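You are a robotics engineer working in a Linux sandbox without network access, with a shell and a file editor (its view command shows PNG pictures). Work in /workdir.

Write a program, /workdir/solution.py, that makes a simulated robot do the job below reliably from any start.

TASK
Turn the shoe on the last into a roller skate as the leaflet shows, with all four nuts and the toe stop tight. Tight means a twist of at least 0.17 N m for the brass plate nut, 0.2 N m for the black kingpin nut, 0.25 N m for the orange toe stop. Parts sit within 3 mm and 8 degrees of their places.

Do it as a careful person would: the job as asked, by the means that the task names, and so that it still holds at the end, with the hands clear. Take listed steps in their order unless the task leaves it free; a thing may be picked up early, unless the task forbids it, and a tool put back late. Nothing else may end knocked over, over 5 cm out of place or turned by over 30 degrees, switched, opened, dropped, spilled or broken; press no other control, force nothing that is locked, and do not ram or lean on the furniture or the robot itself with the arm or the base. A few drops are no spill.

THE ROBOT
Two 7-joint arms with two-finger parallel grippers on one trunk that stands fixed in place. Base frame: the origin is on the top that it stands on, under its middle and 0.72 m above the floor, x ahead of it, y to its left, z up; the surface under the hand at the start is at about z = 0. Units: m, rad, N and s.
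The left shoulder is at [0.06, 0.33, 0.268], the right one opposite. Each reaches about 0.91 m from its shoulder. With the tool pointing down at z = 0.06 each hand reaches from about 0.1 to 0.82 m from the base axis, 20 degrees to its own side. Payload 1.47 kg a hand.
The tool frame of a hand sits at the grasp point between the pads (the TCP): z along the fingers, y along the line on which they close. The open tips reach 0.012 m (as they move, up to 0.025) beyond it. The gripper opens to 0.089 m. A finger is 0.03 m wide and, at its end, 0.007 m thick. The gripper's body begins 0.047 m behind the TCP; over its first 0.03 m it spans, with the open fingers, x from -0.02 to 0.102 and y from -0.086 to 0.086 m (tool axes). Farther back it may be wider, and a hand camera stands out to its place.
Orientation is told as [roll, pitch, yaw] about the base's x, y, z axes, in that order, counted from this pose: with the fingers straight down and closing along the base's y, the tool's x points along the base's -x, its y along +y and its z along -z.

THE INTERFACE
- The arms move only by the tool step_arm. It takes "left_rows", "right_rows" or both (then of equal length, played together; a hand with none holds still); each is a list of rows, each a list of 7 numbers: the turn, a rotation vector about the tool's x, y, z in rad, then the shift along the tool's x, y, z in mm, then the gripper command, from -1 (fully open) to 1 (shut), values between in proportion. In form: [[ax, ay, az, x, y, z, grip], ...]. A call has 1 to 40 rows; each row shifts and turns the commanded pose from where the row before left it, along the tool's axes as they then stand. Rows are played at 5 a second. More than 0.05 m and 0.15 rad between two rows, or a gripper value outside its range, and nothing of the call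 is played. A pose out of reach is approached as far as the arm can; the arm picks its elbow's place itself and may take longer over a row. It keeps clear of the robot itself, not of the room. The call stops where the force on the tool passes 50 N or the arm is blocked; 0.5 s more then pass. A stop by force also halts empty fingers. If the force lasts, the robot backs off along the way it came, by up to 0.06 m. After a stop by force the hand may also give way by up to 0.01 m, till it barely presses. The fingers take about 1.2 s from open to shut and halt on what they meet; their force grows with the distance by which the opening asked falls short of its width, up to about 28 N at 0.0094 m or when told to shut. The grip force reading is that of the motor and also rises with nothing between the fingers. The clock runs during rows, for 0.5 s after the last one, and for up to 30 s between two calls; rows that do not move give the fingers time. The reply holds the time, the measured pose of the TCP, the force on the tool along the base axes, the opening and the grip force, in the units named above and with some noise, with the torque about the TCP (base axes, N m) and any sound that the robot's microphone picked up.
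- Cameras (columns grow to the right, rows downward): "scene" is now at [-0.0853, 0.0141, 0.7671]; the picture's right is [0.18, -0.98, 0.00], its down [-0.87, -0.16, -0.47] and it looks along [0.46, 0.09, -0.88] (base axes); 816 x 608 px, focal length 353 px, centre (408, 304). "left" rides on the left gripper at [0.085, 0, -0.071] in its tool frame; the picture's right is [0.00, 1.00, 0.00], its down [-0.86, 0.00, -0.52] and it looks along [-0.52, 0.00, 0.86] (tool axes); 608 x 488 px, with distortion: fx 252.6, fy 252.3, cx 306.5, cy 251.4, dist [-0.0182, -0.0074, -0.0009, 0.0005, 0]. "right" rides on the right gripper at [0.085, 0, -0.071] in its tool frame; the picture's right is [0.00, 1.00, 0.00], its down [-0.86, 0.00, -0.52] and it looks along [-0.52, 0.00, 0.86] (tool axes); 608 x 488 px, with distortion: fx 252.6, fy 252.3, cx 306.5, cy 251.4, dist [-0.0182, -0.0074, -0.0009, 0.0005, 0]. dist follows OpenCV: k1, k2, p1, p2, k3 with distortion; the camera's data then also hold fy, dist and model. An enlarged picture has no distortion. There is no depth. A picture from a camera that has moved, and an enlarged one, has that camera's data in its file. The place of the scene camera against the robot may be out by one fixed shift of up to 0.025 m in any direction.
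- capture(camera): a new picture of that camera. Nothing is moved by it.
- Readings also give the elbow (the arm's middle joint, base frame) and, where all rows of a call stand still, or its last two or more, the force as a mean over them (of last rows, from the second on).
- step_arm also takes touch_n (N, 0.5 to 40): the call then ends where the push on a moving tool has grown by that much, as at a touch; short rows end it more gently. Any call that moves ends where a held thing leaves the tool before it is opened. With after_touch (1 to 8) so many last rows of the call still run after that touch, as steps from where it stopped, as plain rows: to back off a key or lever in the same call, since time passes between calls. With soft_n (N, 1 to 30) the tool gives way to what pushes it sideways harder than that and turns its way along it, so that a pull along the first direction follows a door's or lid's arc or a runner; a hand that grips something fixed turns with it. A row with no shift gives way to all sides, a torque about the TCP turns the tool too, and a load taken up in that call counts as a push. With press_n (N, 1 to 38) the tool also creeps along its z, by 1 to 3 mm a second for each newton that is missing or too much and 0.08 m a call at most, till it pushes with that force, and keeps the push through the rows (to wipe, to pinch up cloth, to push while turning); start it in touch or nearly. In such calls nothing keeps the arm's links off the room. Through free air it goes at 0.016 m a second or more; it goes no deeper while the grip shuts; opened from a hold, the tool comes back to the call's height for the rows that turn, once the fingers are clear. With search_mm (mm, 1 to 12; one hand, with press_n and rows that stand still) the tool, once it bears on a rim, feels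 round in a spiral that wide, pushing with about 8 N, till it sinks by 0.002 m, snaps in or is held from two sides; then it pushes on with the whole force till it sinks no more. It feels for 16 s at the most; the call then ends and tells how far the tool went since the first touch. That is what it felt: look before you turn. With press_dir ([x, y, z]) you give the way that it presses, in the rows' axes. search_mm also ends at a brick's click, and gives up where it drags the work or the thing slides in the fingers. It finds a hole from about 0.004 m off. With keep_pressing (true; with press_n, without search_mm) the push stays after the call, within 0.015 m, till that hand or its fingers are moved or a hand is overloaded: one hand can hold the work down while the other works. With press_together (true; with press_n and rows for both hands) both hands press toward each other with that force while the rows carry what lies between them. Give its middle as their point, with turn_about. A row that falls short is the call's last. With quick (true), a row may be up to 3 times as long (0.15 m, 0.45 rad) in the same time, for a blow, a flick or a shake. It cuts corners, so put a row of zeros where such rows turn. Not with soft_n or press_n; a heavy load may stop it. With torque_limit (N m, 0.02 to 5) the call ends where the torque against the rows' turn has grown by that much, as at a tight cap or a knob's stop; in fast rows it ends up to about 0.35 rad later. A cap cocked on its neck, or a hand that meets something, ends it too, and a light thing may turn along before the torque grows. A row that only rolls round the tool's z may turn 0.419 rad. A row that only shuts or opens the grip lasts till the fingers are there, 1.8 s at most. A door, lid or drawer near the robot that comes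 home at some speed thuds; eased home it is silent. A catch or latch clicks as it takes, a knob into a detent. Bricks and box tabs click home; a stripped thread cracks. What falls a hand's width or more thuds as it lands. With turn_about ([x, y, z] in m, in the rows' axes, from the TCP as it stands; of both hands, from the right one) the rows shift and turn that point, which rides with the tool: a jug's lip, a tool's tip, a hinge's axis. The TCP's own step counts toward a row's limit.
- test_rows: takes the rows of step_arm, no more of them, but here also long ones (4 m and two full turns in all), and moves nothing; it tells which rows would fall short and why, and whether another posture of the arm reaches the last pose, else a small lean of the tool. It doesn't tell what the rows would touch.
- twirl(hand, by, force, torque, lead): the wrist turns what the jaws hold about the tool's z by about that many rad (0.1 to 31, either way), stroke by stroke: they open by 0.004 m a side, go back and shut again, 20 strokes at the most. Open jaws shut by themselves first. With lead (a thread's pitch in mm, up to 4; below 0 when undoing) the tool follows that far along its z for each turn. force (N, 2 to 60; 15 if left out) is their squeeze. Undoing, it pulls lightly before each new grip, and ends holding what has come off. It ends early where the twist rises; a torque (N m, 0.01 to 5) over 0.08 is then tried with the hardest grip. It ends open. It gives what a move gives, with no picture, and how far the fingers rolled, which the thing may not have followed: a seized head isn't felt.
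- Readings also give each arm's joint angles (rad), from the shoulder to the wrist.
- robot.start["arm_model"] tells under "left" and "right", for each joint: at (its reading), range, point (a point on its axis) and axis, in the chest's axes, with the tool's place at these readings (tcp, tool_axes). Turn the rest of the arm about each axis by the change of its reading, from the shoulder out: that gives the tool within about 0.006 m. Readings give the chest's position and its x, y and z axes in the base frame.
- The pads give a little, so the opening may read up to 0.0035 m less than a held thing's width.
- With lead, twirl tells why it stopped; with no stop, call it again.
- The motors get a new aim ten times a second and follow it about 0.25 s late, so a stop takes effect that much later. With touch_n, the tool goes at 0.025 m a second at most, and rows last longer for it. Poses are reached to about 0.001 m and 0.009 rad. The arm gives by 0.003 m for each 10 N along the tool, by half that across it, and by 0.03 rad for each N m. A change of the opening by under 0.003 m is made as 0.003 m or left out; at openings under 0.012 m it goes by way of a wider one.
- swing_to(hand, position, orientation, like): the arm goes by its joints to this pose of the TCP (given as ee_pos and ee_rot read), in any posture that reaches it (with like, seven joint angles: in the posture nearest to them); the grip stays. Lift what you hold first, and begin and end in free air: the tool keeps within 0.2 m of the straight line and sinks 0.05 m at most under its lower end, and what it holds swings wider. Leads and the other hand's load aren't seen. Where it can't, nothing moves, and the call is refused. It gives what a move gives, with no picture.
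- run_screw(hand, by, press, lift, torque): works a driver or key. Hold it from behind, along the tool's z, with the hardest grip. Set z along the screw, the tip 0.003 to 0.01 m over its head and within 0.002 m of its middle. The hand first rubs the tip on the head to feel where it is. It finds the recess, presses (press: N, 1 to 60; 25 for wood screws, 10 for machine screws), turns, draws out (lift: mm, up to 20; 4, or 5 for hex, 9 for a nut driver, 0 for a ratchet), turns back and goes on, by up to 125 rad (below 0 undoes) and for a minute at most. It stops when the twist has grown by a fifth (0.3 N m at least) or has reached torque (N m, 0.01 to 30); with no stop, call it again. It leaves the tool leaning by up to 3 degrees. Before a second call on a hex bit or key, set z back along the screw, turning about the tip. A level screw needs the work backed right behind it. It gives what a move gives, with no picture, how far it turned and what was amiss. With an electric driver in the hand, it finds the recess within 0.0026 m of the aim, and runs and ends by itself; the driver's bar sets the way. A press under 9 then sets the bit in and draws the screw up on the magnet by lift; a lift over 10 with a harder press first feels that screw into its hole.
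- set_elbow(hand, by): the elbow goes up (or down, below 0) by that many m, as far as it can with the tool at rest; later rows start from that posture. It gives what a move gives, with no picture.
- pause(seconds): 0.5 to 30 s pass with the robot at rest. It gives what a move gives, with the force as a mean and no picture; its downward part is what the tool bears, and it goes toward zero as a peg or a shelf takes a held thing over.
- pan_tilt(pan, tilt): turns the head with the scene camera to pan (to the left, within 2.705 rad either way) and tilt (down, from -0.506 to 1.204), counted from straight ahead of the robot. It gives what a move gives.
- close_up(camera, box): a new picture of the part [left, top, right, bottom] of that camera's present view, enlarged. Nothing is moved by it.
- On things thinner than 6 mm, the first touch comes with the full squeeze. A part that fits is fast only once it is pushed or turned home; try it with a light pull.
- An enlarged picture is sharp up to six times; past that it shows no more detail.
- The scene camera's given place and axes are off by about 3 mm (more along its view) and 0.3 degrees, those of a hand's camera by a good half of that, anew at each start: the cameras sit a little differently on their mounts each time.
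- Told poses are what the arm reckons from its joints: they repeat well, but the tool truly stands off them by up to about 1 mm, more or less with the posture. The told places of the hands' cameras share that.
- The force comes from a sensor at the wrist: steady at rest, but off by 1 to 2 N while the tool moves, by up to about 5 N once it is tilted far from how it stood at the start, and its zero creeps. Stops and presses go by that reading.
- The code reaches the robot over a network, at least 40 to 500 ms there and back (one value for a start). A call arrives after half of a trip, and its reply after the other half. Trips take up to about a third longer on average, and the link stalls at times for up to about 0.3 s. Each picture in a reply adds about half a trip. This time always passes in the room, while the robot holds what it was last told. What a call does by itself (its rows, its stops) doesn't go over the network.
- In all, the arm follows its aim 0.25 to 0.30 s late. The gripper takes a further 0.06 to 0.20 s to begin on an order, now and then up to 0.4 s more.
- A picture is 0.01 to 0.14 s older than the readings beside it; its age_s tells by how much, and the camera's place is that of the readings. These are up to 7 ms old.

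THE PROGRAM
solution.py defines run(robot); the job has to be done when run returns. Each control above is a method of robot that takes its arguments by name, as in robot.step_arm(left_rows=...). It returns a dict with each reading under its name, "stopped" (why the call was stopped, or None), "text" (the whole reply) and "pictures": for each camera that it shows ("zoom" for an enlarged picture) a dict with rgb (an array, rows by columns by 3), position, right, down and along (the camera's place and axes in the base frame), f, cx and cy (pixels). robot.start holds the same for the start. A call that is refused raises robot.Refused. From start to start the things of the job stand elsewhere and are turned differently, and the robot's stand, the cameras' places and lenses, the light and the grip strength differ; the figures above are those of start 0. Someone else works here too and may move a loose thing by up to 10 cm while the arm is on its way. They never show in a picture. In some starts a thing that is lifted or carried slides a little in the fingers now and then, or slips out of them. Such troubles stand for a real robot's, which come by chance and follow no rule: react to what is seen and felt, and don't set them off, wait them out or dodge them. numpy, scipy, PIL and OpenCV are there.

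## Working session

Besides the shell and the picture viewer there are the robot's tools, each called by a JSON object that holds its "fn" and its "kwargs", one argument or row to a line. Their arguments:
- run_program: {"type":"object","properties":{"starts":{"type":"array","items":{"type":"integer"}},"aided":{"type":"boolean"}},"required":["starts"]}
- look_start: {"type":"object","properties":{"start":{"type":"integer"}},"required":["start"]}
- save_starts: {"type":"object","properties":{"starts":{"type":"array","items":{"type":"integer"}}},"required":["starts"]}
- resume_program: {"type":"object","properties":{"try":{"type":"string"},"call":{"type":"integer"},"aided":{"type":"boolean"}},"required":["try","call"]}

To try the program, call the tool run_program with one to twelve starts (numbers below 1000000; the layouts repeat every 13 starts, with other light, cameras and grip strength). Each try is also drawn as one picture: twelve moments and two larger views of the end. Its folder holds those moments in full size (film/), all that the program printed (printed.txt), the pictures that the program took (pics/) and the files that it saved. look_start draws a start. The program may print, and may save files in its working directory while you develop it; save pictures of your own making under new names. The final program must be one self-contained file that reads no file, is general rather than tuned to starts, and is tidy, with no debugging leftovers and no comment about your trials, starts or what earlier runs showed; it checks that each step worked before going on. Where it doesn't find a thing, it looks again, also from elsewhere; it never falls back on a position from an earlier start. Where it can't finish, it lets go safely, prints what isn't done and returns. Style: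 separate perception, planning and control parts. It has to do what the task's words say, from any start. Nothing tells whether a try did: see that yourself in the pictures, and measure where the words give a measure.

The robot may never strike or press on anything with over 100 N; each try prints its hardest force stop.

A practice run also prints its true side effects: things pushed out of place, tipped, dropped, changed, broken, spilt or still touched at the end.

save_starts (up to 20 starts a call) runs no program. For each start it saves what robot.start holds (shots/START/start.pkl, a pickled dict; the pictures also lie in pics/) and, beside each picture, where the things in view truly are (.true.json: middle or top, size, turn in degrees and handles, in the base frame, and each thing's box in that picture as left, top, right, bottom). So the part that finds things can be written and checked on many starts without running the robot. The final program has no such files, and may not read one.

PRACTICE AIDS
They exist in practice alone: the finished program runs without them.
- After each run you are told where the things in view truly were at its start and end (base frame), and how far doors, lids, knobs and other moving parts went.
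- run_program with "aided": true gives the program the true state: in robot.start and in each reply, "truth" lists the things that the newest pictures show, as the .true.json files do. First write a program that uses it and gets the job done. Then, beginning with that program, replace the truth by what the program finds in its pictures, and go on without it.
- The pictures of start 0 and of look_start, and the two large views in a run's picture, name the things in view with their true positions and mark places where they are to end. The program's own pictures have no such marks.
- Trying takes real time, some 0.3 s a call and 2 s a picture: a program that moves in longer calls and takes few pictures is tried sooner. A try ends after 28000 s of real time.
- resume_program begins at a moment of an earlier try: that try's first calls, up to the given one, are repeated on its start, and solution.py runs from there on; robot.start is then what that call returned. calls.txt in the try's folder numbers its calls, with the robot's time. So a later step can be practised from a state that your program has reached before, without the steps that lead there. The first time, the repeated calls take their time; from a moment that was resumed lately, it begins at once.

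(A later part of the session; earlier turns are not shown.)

```bash
cd /workdir; cat src/h_handling.py
```

```text
# =================================================================================================
# Control: taking, placing and screwing
# =================================================================================================

WRIST_SWEEP = 2.6           # rad either way
PATIENCE = 10               # troubles in one step


def rise(bench):
    """Lifts the hand straight up till it is clear of everything; a load that is caught stays behind."""
    arm, room = bench.arm, bench.room()
    boxes = hand_boxes(arm.width, arm.load)
    for height in range(0, 270, 10):
        tool = shift(z=height) @ arm.aim
        if room.clearance(boxes, tool) > 25 and tool[2, 3] > 75:
            break
    if not height:
        return
    caught = arm.load is not None and (arm.move(shift(z=10) @ arm.aim, 2, touch_n=11) or arm.move(tool, 10, touch_n=11))
    if caught:
        arm.let_go()
    if arm.move(tool, 20) or caught:
        raise Trouble(f"the {arm.side} hand met something on its way up")


def plan_grasp(bench, arm, thing, seat, wanted=None):
    return best_grasp(bench.room(arm, thing), thing, seat, bench.scene.place_for(seat), arm.joints, wanted)


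def look_closely(bench, arms, thing):
    """Looks at a loose thing and at what lies around it, with the first of some arms that can;
    returns the enlarged picture."""
    for arm in arms:
        bench.use(arm)
        if bench.view(thing.place, 170 if thing.part in RINGS else 210):
            look_round(bench)
            return examine(bench, thing)
    raise Trouble(f"the {thing.part.name} cannot be looked at")


def get_ready(bench, thing, seat):
    """Brings the handier arm in front of a thing, looking at it on the way; returns the grasp."""
    arm = bench.arm_for(thing.place)
    first = look_closely(bench, (arm, bench.other(arm)), thing)
    arm = bench.arm
    grasp = plan_grasp(bench, arm, thing, seat)
    if grasp is None or grasp.cost > 7:
        rival = plan_grasp(bench, bench.other(arm), thing, seat)
        if rival is not None and (grasp is None or rival.cost + 2 < grasp.cost):
            arm = bench.other(arm)
            first = look_closely(bench, [arm], thing)
            grasp = plan_grasp(bench, arm, thing, seat)
    seen_twice = False
    for _ in range(10):
        if grasp is None:
            break
        arm.grip(grasp.opening)
        way, angle = gap_between(arm.tool, grasp.before)
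        in_front = seen_twice and way < 22 and angle < 18
        if in_front and arm.can_reach(grasp.tool):
            return grasp
        if not in_front and arm.go(bench.room(), grasp.ready):
            examine(bench, thing, [first])
            seen_twice = True
        else:
            thing.failed.append(grasp.tool)
        grasp = plan_grasp(bench, arm, thing, seat, grasp.tool)
    raise Trouble(f"there is no way to take the {thing.part.name}")


def close_on(arm, tool, load):
    """Goes straight in to a tool pose and shuts the jaws on a part."""
    part, opening = load.part, arm.opening
    stopped = arm.move(tool @ shift(z=-45), 25) or arm.settle(tool @ shift(z=-14))
    stopped = stopped or arm.move(arm.aim @ shift(z=carry(inverse(arm.tool), place_of(tool))[2]), 3, touch_n=4)
    if stopped and gap_between(arm.tool, tool)[0] > 2.5:
        raise Trouble(f"the fingers met something on their way to the {part.name}")
    if stopped:
        arm.move(arm.aim @ shift(z=-0.7))
    arm.grip(0)
    if not -2.5 < arm.width - load.width < 3.2:
        arm.grip(opening)
        raise Trouble(f"the jaws did not get the {part.name}")
    miss = carry(inverse(arm.tool), place_of(tool)) * (1, 0, 1)
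    arm.load = Thing(part, shift(*miss) @ load.pose)


def take(bench, seat):
    """Picks up a part for a seat."""
    scene, part = bench.scene, seat.part
    if scene.missing(part):
        search(bench, [part])
    if not scene.lying(part):
        bench.vain_searches += 1
        raise Trouble(f"no {part.name} is to be found")
    if scene.missing(part):                 # nothing better turned up
        scene.misses.clear()
    thing = min(scene.lying(part), key=lambda thing: (scene.setbacks(thing), -thing.quality))
    scene.misses.append(thing)
    grasp = get_ready(bench, thing, seat)
    arm = bench.arm
    try:
        close_on(arm, grasp.tool, grasp.load)
    except Trouble:
        thing.failed.append(grasp.tool)
        arm.move(grasp.before, 20)
        raise
    scene.misses.pop()
    scene.loose.remove(thing)
    if arm.move(shift(z=15) @ arm.aim, 8, touch_n=15) or arm.move(grasp.after, 20):
        raise Trouble(f"the {part.name} does not come away")


def put_down(bench):
    """Lays what the hand holds on a free spot of the board."""
    arm, room = bench.arm, bench.room()
    for tool, posture in itertools.islice(put_downs(room, arm.load, place_of(arm.tool)), 12):
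        if arm.go(room, posture) and arm.can_reach(tool):
            arm.move(shift(z=14) @ tool, 10, touch_n=7) or arm.move(shift(z=-2) @ tool, 3, touch_n=4)
            bench.scene.add(Thing(arm.load.part, arm.tool @ arm.load.pose))
            arm.let_go(2 * RELEASE)
            arm.move(arm.aim @ shift(z=-50), 15)
            return
    raise Trouble(f"there is no place for the {arm.load.part.name}")


def bring_over(bench, seat):
    """Carries the load above its pin; returns the tool pose at which it will come to rest on it, or
    None if it cannot go on as it is held."""
    arm, room, place = bench.arm, bench.room(), bench.scene.place_for(seat)
    for looked in (False, True, True):
        for tool, posture in itertools.islice(seatings(room, seat, place, arm.load, arm.joints), 4):
            way, angle = gap_between(arm.tool, hover_over(tool, arm.load))
            if looked and way < 30 and angle < 25:
                return tool
            if arm.go(room, posture):
                look_at_load(bench)
                break
        else:
            break
    return None


def lower(arm, seat, tool):
    """Lowers the load down its pin, feeling for the hole where it meets a rim.

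    A nut that sinks past its thread is upside down.
    """
    def left():
        return arm.tool[2, 3] - tool[2, 3]

    part, slack = seat.part, min(2.5, 0.45 * (seat.entry - seat.landing))
    for _ in range(3):
        arm.move(shift(z=-left() - 4.5) @ arm.aim, 3, touch_n=4)
        for feeling in ({}, {"search_mm": 4}):
            if left() > slack:
                arm.play([arm.row()] * 5, press_n=6, press_dir=(-arm.tool[2, :3]).tolist(), **feeling)
        if left() <= -3.3:
            if part.twist:
                arm.load = Thing(part, arm.load.pose @ turn(X, 180))
            raise Trouble(f"the {part.name} does not come to rest where it should")
        if left() <= 2.5:
            return
    if part.twist or left() > seat.entry - 6:
        raise Trouble(f"the {part.name} does not go on its pin")


def put_on(bench, seat):
    """Puts the load on its pin and lets go; False if it cannot go on as it is held."""
    arm, tool = bench.arm, bring_over(bench, seat)
    if tool is None:
        return False
    above = shift(z=seat.entry - seat.landing + 6) @ tool
    if sum(gap_between(arm.aim, hover_over(tool, arm.load))) > 6:
        arm.move(hover_over(tool, arm.load), 15)
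    if arm.settle(above):
        raise Trouble(f"the {seat.part.name} met something above its pin")
    lower(arm, seat, tool)
    arm.let_go()
    return True


def take_hold_on_pin(bench, seat, height):
    """Grips a part that sits on its pin at a height; returns the tool pose at which it is seated."""
    arm, room, place = bench.arm, bench.room(), bench.scene.place_for(seat)
    arm.grip(seat.part.width + RELEASE * (1 if seat.part in ROUND else 2))
    for _, hold in sorted(holds(seat.part), key=lambda choice: choice[0])[:4]:
        load = Thing(seat.part, inverse(hold))
        for tool, posture in itertools.islice(seatings(room, seat, place, load, arm.joints), 2):
            if arm.go(room, posture):
                close_on(arm, shift(z=height - seat.landing) @ tool, load)
                return tool
    raise Trouble(f"the {seat.name} is out of reach")


def screw_down(bench, seat):
    """Turns the nut that the open jaws stand around, stroke by stroke, till it is tight."""
    arm, part = bench.arm, seat.part
    axis = bench.scene.skate @ shift(seat.pose[0, 3], 0, seat.tips + finger_reach(part.width))

    def stroke(angle, pitch, step):
        count = max(1, int(np.ceil(abs(angle) / step)))
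        return [arm.row(shift(z=pitch * angle / count / (2 * np.pi)) @ spin(angle / count * Z))] * count

    def take_anew(roll):
        arm.grip(part.width + 5)
        centred = axis @ turn(Z, heading_of(inverse(axis) @ arm.aim @ DOWN)) @ DOWN
        rows = arm.rows_to(centred, 5) + stroke(min(roll - arm.roll, 0), 0, 0.41)
        if arm.play(rows):
            raise Trouble(f"the fingers met something beside the {seat.name}")
        arm.grip(0)
        if abs(arm.width - part.width) > 2.5:
            arm.grip(part.width + 5)
            raise Trouble(f"the {seat.name} is not between the jaws")

    twist, snug = 1.35 * part.twist, False
    for _ in range(20):
        take_anew(1.0 if snug else -WRIST_SWEEP)
        if not snug:
            snug = "torque" in (arm.play(stroke(WRIST_SWEEP - arm.roll, 1.2 * PITCH, 0.41), torque_limit=0.1) or "")
        elif "torque" in (arm.play(stroke(1.2, 0, 0.04), torque_limit=twist) or ""):
            arm.grip(part.width + 5)
            return
        else:
            twist, snug = max(twist - 0.015, 1.15 * part.twist), False
    arm.grip(part.width + 5)
    raise Trouble(f"the {seat.name} does not get tight")


# =================================================================================================
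# Control: the job
# =================================================================================================

def free_hand(bench):
    """Brings the hand clear and lays down what it holds."""
    rise(bench)
    if bench.arm.load is not None:
        put_down(bench)


def fit_part(bench, seat, height):
    """Fits a loose part or, if it is on its pin at some height already, finishes it there; False if
    the part has to be laid down and taken anew."""
    if height is None:
        take(bench, seat)
    else:
        take_hold_on_pin(bench, seat, height)
        if seat.part.twist and height < seat.landing + 2:
            bench.arm.let_go()
        else:
            rise(bench)
    if bench.arm.load is not None and not put_on(bench, seat):
        return False
    if seat.part.twist:
        screw_down(bench, seat)
    return True


def do_step(bench, seat, troubles):
    """Does one step of the leaflet and makes sure of it.

    Screwing and troubles may have shifted the plate, and after troubles the part may be on its pin.
    """
    fitted, part, height = bench.scene.fitted, seat.part, None
    free_hand(bench)
    if fitted and (troubles or fitted[-1].part is PLATE or fitted[-1].part.twist):
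        measure_plate(bench)
    if troubles:
        seen_at, quality = look_at_pin(bench, seat)
        if seen_at < SEATED and quality > PLAINLY and not part.twist:
            return
        height = seen_at if quality > min(0.25 + 0.07 * troubles, 0.46) else None
    for _ in range(6):
        finished, height = fit_part(bench, seat, height), None
        free_hand(bench)
        if finished:
            seen_at, quality = look_at_pin(bench, seat)
            if seen_at < SEATED and quality > 0.29:
                return
            raise Trouble(f"the {part.name} is not seen in its place")
    raise Trouble(f"the {part.name} does not come to lie the right way up")


def assemble(bench):
    """Goes through the leaflet, and tries each step again where it runs into trouble."""
    scene, troubles = bench.scene, Counter()
    while scene.open_seats:
        seat = scene.open_seats[0]
        try:
            do_step(bench, seat, troubles[seat])
        except Trouble as trouble:
            print(f"{seat.name}: {trouble}")
            troubles[seat] += 1
            if troubles[seat] >= PATIENCE or bench.vain_searches > 2:
                raise Trouble(f"the {seat.name} could not be fitted") from trouble
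            continue
        print(f"{seat.name}: done")
        scene.fitted.append(seat)
        if seat is TOE_TRUCK and troubles[seat]:            # in falling it may have upset the other one
            scene.fitted.remove(HEEL_TRUCK)
            troubles[HEEL_TRUCK] += 1


def run(robot):
    bench = None
    try:
        bench = Bench(robot)
        for arm in bench.arms[::-1]:
            measure_shoe(bench, arm)
            arm.grip(36)
        search(bench, (*LARGE, *RINGS))
        assemble(bench)
    except (Trouble, robot.Refused) as trouble:
        print(f"Stopped: {trouble}.")
        print("Not done: " + ", ".join(seat.name for seat in (bench.scene.open_seats if bench else LEAFLET)) + ".")
    if bench is not None and bench.arm is not None:
        try:
            free_hand(bench)
            bench.park(bench.arm)
        except (Trouble, robot.Refused) as trouble:
            print(f"The hand is not clear: {trouble}.")
```

```bash
cd /workdir; cat src/a_geometry.py src/b_kit.py
```

```text
"""Builds a roller skate on the shoe that sits on the last, step by step as the leaflet shows.

Lengths are in mm and angles in degrees, except for joint angles (rad) and at the robot's
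interface.  A pose is a 4 x 4 matrix.  The file has five parts: geometry, the kit, perception,
planning and control.
"""
import itertools
from collections import Counter
from dataclasses import dataclass, field
from functools import cached_property, lru_cache

import cv2
import numpy as np
from scipy.linalg import eigvalsh
from scipy.spatial.transform import Rotation


class Trouble(Exception):
    """Something did not work out; the text says what."""


# =================================================================================================
# Geometry
# =================================================================================================

X, Y, Z = np.eye(3)
DOWN = np.diag([-1.0, 1.0, -1.0, 1.0])      # the tool, pointing down and closing along y


def shift(x=0.0, y=0.0, z=0.0):
    pose = np.eye(4)
    pose[:3, 3] = x, y, z
    return pose


def spin(vector):
    """The turn by a rotation vector in rad."""
    pose = np.eye(4)
    pose[:3, :3] = cv2.Rodrigues(np.array(vector, float))[0]
    return pose


def turn(axis, degrees):
    return spin(unit(axis) * np.radians(degrees))


def rotation_vector(pose):
    return Rotation.from_matrix(pose[:3, :3]).as_rotvec()


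def inverse(pose):
    return np.linalg.inv(pose)


def carry(pose, points):
    """Points given in the frame of a pose, told in the frame that the pose is told in."""
    return np.asarray(points, float) @ pose[:3, :3].T + pose[:3, 3]


def place_of(pose):
    return pose[:3, 3].copy()


def moved_to(pose, place):
    pose = pose.copy()
    pose[:3, 3] = place
    return pose


def length(vectors):
    return np.linalg.norm(vectors, axis=-1)


def unit(vectors):
    vectors = np.asarray(vectors, float)
    return vectors / np.maximum(length(vectors), 1e-9)[..., None]


def angle_between(a, b):
    return np.degrees(np.arccos(np.clip(unit(a) @ unit(b), -1, 1)))


def tilt_of(pose):
    return angle_between(pose[:3, 2], Z)


def heading_of(pose):
    return np.degrees(np.arctan2(pose[1, 0], pose[0, 0]))


def aligning(a, b):
    """The smallest turn that takes direction a to direction b."""
    axis = np.cross(a, b)
    if length(axis) < 1e-9:
        axis = np.cross(a, X if abs(unit(a)[0]) < 0.9 else Y)
    return turn(axis, angle_between(a, b))


def facing(pose, way):
    """The pose, or the same turned over, whichever has its z axis more along a way."""
    return pose if pose[:3, 2] @ way >= 0 else pose @ turn(X, 180)


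def gap_between(a, b):
    """How far apart two poses are: (mm, degrees)."""
    return length(a[:3, 3] - b[:3, 3]), np.degrees(length(rotation_vector(inverse(a) @ b)))


def spaced(low, high, step):
    """The middles of the pieces that a stretch falls into, each a step long at the most."""
    count = max(1, int(np.ceil(abs(high - low) / step)))
    return low + (high - low) * (np.arange(count) + 0.5) / count


class Solid:
    """A solid in a frame of its own.

    Its edges are told as rows of a point, the tangent and the normals of the two faces that meet.
    """

    def __init__(self, frame):
        self.frame, self.back = frame, inverse(frame)

    def placed(self, rows):
        rows = np.reshape(rows, (-1, 4, 3)) @ self.frame[:3, :3].T
        rows[:, 0] += self.frame[:3, 3]
        return rows

    def limbs(self, eye, step):
        """The edges along which round faces turn away from an eye."""
        return self.placed([])


class Prism(Solid):
    """A solid between two heights, over a polygon whose corners run anticlockwise."""

    def __init__(self, corners, z, frame=np.eye(4)):
        super().__init__(frame)
        self.corners, self.z = np.array(corners, float), z
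        self.low, self.high = np.r_[self.corners.min(0), z[0]], np.r_[self.corners.max(0), z[1]]

    def covers(self, points):
        x, y = points[..., 0, None], points[..., 1, None]
        (x0, y0), (x1, y1) = self.corners.T, np.roll(self.corners, -1, 0).T
        crossing = ((y0 > y) != (y1 > y)) & (x < x0 + (y - y0) * (x1 - x0) / (y1 - y0 + 1e-12))
        return crossing.sum(-1) % 2 == 1

    def holds(self, points):
        points = carry(self.back, points)
        inside = ((points > self.low) & (points < self.high)).all(-1)
        inside[inside] = self.covers(points[inside])
        return inside

    def creases(self, step):
        corners = np.c_[self.corners, 0 * self.corners[:, 0]]
        sides = np.roll(corners, -1, 0) - corners
        normals, rows = np.cross(unit(sides), Z), []
        for corner, side, normal, last in zip(corners, sides, normals, np.roll(normals, 1, 0)):
            rows += [[corner + z * Z, Z, last, normal] for z in spaced(*self.z, step)]
            rows += [[corner + share * side + z * Z, unit(side), normal, face]
                     for share in spaced(0, 1, step / length(side)) for z, face in zip(self.z, (-Z, Z))]
        return self.placed(rows)

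    def skin(self, step):
        """Points all over the surface."""
        rim = np.concatenate([np.linspace(a, b, int(np.ceil(length(b - a) / step)), endpoint=False)
                              for a, b in zip(self.corners, np.roll(self.corners, -1, 0))])
        face = np.stack(np.meshgrid(*(spaced(self.low[i], self.high[i], step) for i in (0, 1))), -1).reshape(-1, 2)
        layers = [(rim, z) for z in np.linspace(*self.z, 1 + int(np.ceil(np.ptp(self.z) / step)))]
        layers += [(face[self.covers(face)], z) for z in self.z]
        return carry(self.frame, np.concatenate([np.c_[points, np.full(len(points), z)] for points, z in layers]))


class Box(Prism):
    """A solid between limits in x, y and z."""

    def __init__(self, x, y, z):
        (x0, x1), (y0, y1) = sorted(x), sorted(y)
        super().__init__([(x0, y0), (x1, y0), (x1, y1), (x0, y1)], sorted(z))

    def holds(self, points):
        return ((points > self.low) & (points < self.high)).all(-1)


class Lathe(Solid):
    """A solid turned about the z axis, from (radius, height) pairs, bottom to top."""

    def __init__(self, profile, frame=np.eye(4), bore=0.0):
        super().__init__(frame)
        self.profile, self.bore = np.array(profile, float), bore
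        self.corners = np.vstack([[bore, self.profile[0, 1]], self.profile, [bore, self.profile[-1, 1]]])
        self.normals = unit(np.roll(self.corners, -1, 0) - self.corners)[:, ::-1] * (1, -1)

    def holds(self, points):
        x, y, z = np.moveaxis(carry(self.back, points), -1, 0)
        radius = np.hypot(x, y)
        return (radius < np.interp(z, *self.profile.T[::-1], left=-1, right=-1)) & (radius >= self.bore)

    def swept(self, angles, point, tangent, first, second):
        """Edge rows from (radius, height) vectors; with no tangent they run round the axis."""
        outward = np.stack([np.cos(angles), np.sin(angles), 0 * angles], -1)
        point, first, second = (v[..., :1] * outward + v[..., 1:] * Z for v in (point, first, second))
        along = np.cross(Z, outward) if tangent is None else tangent[0] * outward + tangent[1] * Z
        return self.placed(np.stack([point, along, first, second], 1))

    def creases(self, step):
        return np.concatenate([
            self.swept(spaced(0, 2 * np.pi, min(step / corner[0], 0.4)), corner, None, last, normal)
            for corner, normal, last in zip(self.corners, self.normals, np.roll(self.normals, 1, 0)) if corner[0]])

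    def limbs(self, eye, step):
        x, y, z = carry(self.back, eye)
        rows = [self.placed([])]
        for low, high, normal in zip(self.corners[1:-2], self.corners[2:-1], self.normals[1:-2]):
            cosine = (normal @ low - normal[1] * z) / max(normal[0] * np.hypot(x, y), 1e-9)
            if abs(cosine) < 0.95:
                points = low + spaced(0, 1, step / length(high - low))[:, None] * (high - low)
                for sign in (-1, 1):
                    angles = np.full(len(points), np.arctan2(y, x) + sign * np.arccos(cosine))
                    rows.append(self.swept(angles, points, unit(high - low), normal, normal))
        return np.concatenate(rows)

    def skin(self, step):
        rows = []
        for low, high, normal in zip(self.corners[:-1], self.corners[1:], self.normals):
            for point in np.linspace(low, high, int(np.ceil(length(high - low) / step)), endpoint=False):
                angles = spaced(0, 2 * np.pi, min(step / max(point[0], 1e-3), 0.8))
                rows.append(self.swept(angles, point, None, normal, normal)[:, 0])
        return np.concatenate(rows)


class Shape:
    """Solids that make up one rigid thing; step is the spacing of the points along its edges."""

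    def __init__(self, *solids, step=2.0):
        self.solids, self.step = solids, step

    def holds(self, points):
        inside = ((points > self.skin.min(0) - 1) & (points < self.skin.max(0) + 1)).all(-1)
        inside[inside] = np.any([solid.holds(points[inside]) for solid in self.solids], axis=0)
        return inside

    @cached_property
    def skin(self):
        return np.concatenate([solid.skin(2 * self.step) for solid in self.solids])

    @cached_property
    def creases(self):
        rows = np.concatenate([solid.creases(self.step) for solid in self.solids])
        points, _, first, second = rows.transpose(1, 0, 2)
        flush = self.holds(points + 0.2 * first - 0.1 * second) | self.holds(points + 0.2 * second - 0.1 * first)
        return rows[~flush]

    def edges(self, eye, screens=()):
        """Points and tangents of the edges that an eye sees past some (shape, pose) screens."""
        towards = unit(eye - self.creases[:, 0])
        first, second = (np.sum(self.creases[:, i] * towards, 1) for i in (2, 3))
        sharp = np.sum(self.creases[:, 2] * self.creases[:, 3], 1) < 0.78
        shown = (np.maximum(first, second) > 0) & (sharp | (np.minimum(first, second) < 0))
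        rows = np.concatenate([self.creases[shown], *(solid.limbs(eye, self.step) for solid in self.solids)])
        rows = rows[self.in_sight(rows[:, 0] + 0.2 * (rows[:, 2] + rows[:, 3]), eye, screens)]
        return rows[:, 0], rows[:, 1]

    def in_sight(self, points, eye, screens=()):
        return ~screened(points, eye, [(self, np.eye(4)), *screens])


def screened(points, eye, screens):
    """Which points are hidden from an eye by any of some (shape, pose) pairs."""
    distances = length(eye - points)[:, None] - 35
    reach = np.minimum(np.r_[np.arange(0.6, 7, 0.57) ** 2, np.arange(54, distances.max(initial=0), 9)], distances)
    rays = points[:, None] + unit(eye - points)[:, None] * reach[..., None]
    hidden = np.zeros(len(points), bool)
    for shape, pose in screens:
        hidden |= shape.holds(carry(inverse(pose), rays)).any(1)
    return hidden


# =================================================================================================
# The kit: the shapes of the parts, of the shoe on its board and of the hand
# =================================================================================================

@dataclass(frozen=True, eq=False)
class Part:
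    name: str
    shape: Shape
    width: float            # where the jaws take it
    colour: tuple           # the ranges of its hue, saturation and value
    bite: float             # how far the fingertips reach past the place where it is taken
    count: int = 2
    twist: float = 0.0      # N m that count as tight

    @cached_property
    def size(self):
        return length(self.shape.skin).max()


def tube(diameter, low, high, frame=np.eye(4), hole=0.0):
    return Lathe([(diameter / 2, low), (diameter / 2, high)], frame, hole / 2)


def pin(diameter, low, high, x):
    radius = diameter / 2
    return Lathe([(radius, low), (radius, high - 2), (radius - 1.2, high)], shift(x))


def ring(name, diameter, height, hole, colour, bite, **more):
    shape = Shape(tube(diameter, -height / 2, height / 2, hole=hole), step=1.5)
    return Part(name, shape, diameter, colour, bite, **more)


def colour(hue=(-40, 320), saturation=(0, 1), value=(45, 999)):
    return hue, saturation, value


def rounded(x, y, radius):
    """The corners of a rectangle with rounded ends."""
    middles = [(x[1] - radius, y[1] - radius), (x[0] + radius, y[1] - radius),
               (x[0] + radius, y[0] + radius), (x[1] - radius, y[0] + radius)]
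    return [np.add(middle, radius * turn(Z, 90 * quarter + angle)[:2, 0])
            for quarter, middle in enumerate(middles) for angle in np.linspace(0, 90, 5)]


# The shoe's frame lies on the sole, midway between its studs, with x towards the toe.  It is the
# frame of the seated plate, too.
STUD_X, KINGPIN_X, CUP_X, TOE_X, PLATE_MIDDLE = 21.0, 58.0, 86.0, 129.0, 22.5
STUD_TIP, KINGPIN_TIP, TOE_TIP = 18.0, 57.0, 27.0
TABLE_TOP, BOARD_TOP, SOLE_TOP = 0.0, 11.0, 151.0       # in the robot's frame
BOARD_X, BOARD_Y = (-402.0, 434.0), (-199.0, 99.0)

PLATE = Part("plate", Shape(
    Prism(rounded((-125, 125), (-20, 20), 16), (0, 6), shift(PLATE_MIDDLE)),
    *(tube(6.5, 6, 6.3, shift(side * STUD_X)) for side in (-1, 1)),          # the holes, as marks
    *(tube(25, 6, 10, shift(side * KINGPIN_X)) for side in (-1, 1)),
    *(pin(8, 10, KINGPIN_TIP, side * KINGPIN_X) for side in (-1, 1)),
    *(tube(17, 6, 18, shift(side * CUP_X), 9) for side in (-1, 1)),
    pin(8, 6, TOE_TIP, TOE_X)), width=40, colour=colour((195, 230), (0.38, 1)), bite=2, count=1)

# A truck's frame lies in the middle of its axle (y), with x towards the eye for the kingpin.
# On the ground it rolls until the eye droops onto it, but may stay at any other angle.
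EYE_X, PIVOT_X, WHEEL_Y, WHEEL_WIDTH, TRUCK_DROOP = 24.5, -3.5, 47.0, 29.0, 23.0
WHEEL = [(23, -15), (25.9, -12.1), (26.9, -9), (26.9, 9), (25.9, 12.1), (23, 15)]
TRUCK = Part("truck", Shape(
    *(Lathe(WHEEL, shift(y=side * WHEEL_Y) @ turn(X, 90)) for side in (-1, 1)),
    Prism([(7, -6), (7, 4), (4.5, 7), (-4.5, 7), (-7, 4), (-7, -6)], (-30, 30), turn(X, 90)),
    Prism([(-11, -13.5), (11, -13.5), (30, -6), (-30, -6)], (-7, 7), turn(Z, 90) @ turn(X, 90)),
    tube(7, -26, -13.5, shift(PIVOT_X)),
    tube(25, -11.5, -7.3, shift(EYE_X), 9.2)), width=14, colour=colour((40, 75), (0.42, 1)), bite=2.5)

BRASS = ring("brass nut", 20.7, 12, 6.5, colour((37, 80), (0.16, 1)), 3.5, twist=0.17)
RED = ring("red cushion", 23.8, 12, 9.6, colour((-20, 12), (0.35, 1)), 3)
WHITE = ring("white cushion", 21.8, 12, 9.4, colour(saturation=(0, 0.22), value=(110, 999)), 3)
RETAINER = ring("retainer", 25.6, 5, 9.8, colour(saturation=(0, 0.18), value=(72, 999)), 3.2)
BLACK = ring("black nut", 24.7, 12.6, 8.5, colour(saturation=(0, 0.45), value=(0, 88)), 3.3, twist=0.2)
GREEN = ring("green spacer", 21.6, 10, 9.8, colour((115, 170), (0.28, 1)), 2.5, count=1)
TOE_STOP = Part("toe stop", Shape(tube(25.7, -16, -2.5, hole=8.5), Lathe([(20, -2.5), (21, 11), (17, 14), (8, 16)])),
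                width=41.5, colour=colour((13, 32), (0.45, 1)), bite=5, count=1, twist=0.25)
RINGS = (BRASS, RED, WHITE, RETAINER, BLACK, GREEN)
LARGE = (PLATE, TRUCK, TOE_STOP)
ROUND = (TOE_STOP, *RINGS)
PITCH = 1.0                                              # of the threads


@dataclass(frozen=True, eq=False)
class Seat:
    name: str
    part: Part
    pose: np.ndarray        # in the plate's frame
    entry: float            # how far above the seat the part meets the tip of its pin
    landing: float = 0.0    # how far above the seat a nut comes to rest on its thread
    tips: float = 0.0       # the height of the fingertips that screw it down


def both_ends(part, x, z, *more):
    return [Seat(f"{part.name} at the {end}", part, turn(Z, yaw) @ shift(-x, 0, z), *more)
            for end, yaw in (("heel", 0), ("toe", 180))]


HEEL_TRUCK, TOE_TRUCK = both_ends(TRUCK, KINGPIN_X + EYE_X, 36, 33)
LEAFLET = [Seat("plate", PLATE, np.eye(4), STUD_TIP),
           *both_ends(BRASS, STUD_X, 11.8, 12, 6, 12.8),
           *both_ends(RED, KINGPIN_X, 17.4, 46),
           HEEL_TRUCK, TOE_TRUCK,
           *both_ends(WHITE, KINGPIN_X, 34.1, 29),
           *both_ends(RETAINER, KINGPIN_X, 42.7, 17),
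           *both_ends(BLACK, KINGPIN_X, 51.7, 11.5, 8, 49),
           Seat("green spacer", GREEN, shift(TOE_X, 0, 10.8), 21),
           Seat("toe stop", TOE_STOP, shift(TOE_X, 0, 31.5), 11.5, 6, 38)]

STUDS = Shape(*(pin(6, 0, STUD_TIP, side * STUD_X) for side in (-1, 1)), step=1.0)
SOLE_RIM = np.array([(-125, 0), (-121, -15), (-108, -29), (-90, -37), (-10, -37), (10, -39), (50, -48),
                     (80, -49), (110, -46), (135, -35), (149, -20), (153, -6), (147, 10), (128, 33),
                     (110, 45), (75, 50), (0, 42), (-90, 37), (-108, 29), (-121, 15)])
SOLE = Shape(Prism(SOLE_RIM, (-1, 0)), step=5.0)
FLOOR = BOARD_TOP - SOLE_TOP                             # the board's top in the shoe's frame
SHOE = Shape(Prism(SOLE_RIM * (1.05, 1.16), (FLOOR, 0)),
             Prism(rounded((-100, 110), (-63, 63), 25), (FLOOR, FLOOR + 12)), step=3.5)
PEGS = [(-234.5, -5), (-344.5, -5)]
RESTS = [*(Box((x - 5, x + 5), (-170, -120), (FLOOR, FLOOR + 10)) for x in (-84.5, 105.5)),    # battens
         *(Box((x - 8, x + 8), (-37, -3), (FLOOR, FLOOR + 7.5)) for x in (335, 397))]          # blocks
STANDS = Shape(*RESTS, *(tube(diameter, FLOOR, FLOOR + height, shift(*peg))
                         for peg in PEGS for diameter, height in ((16, 14.5), (7.5, 26))))
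DECKS = [Box((-125, 153), (-42, 42), (-1, 0)), Box((-102, 147), (-20, 20), (0, 6))]      # sole, plate
BOARD = Box(BOARD_X, BOARD_Y, (TABLE_TOP - SOLE_TOP, FLOOR))
BOARD_COLOUR = np.array([122.0, 131.0, 127.0])


class Ground:
    """The table with the board on it, placed by the pose of the shoe."""

    def __init__(self, shoe):
        self.shoe, self.back = shoe, inverse(shoe)

    def over(self, box, points, margin=0.0):
        local = carry(self.back, points)[..., :2]
        return ((local > box.low[:2] - margin) & (local < box.high[:2] + margin)).all(-1)

    def level(self, points, margin=0.0, rests=(*RESTS, *DECKS)):
        """The height of the top under each point."""
        levels = np.full(points.shape[:-1], TABLE_TOP)
        for box in (BOARD, *rests):
            top = SOLE_TOP + box.high[2]
            levels[self.over(box, points, margin) & (points[..., 2] > top - 50)] = top
        return levels

    def outward(self, place):
        """The level direction from the board to a place at or beyond its rim."""
        local = carry(self.back, place)
        return self.shoe[:3, :3] @ unit((local - np.clip(local, BOARD.low + 15, BOARD.high - 15)) * (1, 1, 0))

    def gap(self, shape, pose):
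        """How far a shape could sink from a pose."""
        points = carry(pose, shape.skin)
        return (points[:, 2] - self.level(points, -1.5)).min()


CAMERA_PLACE = np.array([85.0, 0.0, -71.0])              # in the tool's frame
WIDEST_OPENING = 89.0


def finger_reach(opening):
    """How far the fingertips stand out beyond the TCP."""
    return np.sqrt(55.0 ** 2 - (opening / 2 - 9) ** 2) - 30.3


@lru_cache(maxsize=None)
def hand_shape(narrow, wide):
    """The room that the hand takes while its opening goes from narrow to wide."""
    tip, root, inner, outer = finger_reach(narrow), finger_reach(wide), narrow / 2, wide / 2
    finger = [((-15.5, 15.5), (inner, outer + 7), (root - 38, tip)),
              ((-8.5, 8.5), (inner, outer + 14), (root - 38, tip - 9)),
              ((-14.5, 14.5), (inner, outer + 16.5), (root - 44, tip - 38)),
              ((-14.5, 14.5), (min(inner, 15), outer + 22), (root - 49, tip - 44)),
              ((-14.5, 14.5), (min(inner, 10), outer + 34), (-47, tip - 49)),
              ((-8.0, 8.0), (inner, min(outer + 53, 87)), (-90, tip - 59))]
    body = [((-23, 31), (-53, 53), (-90, -46)), ((-38, 38), (-53, 53), (-155, -90)),
            ((-56, -23), (-19, 19), (-122, -78)), ((73, 111), (-22, 22), (-101, -62)),
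            ((31, 80), (-8, 8), (-128, -85)), ((-42, 42), (-42, 42), (-290, -155))]
    return Shape(*(Box(x, np.multiply(y, side), z) for x, y, z in finger for side in (-1, 1)),
                 *(Box(*limits) for limits in body))
```

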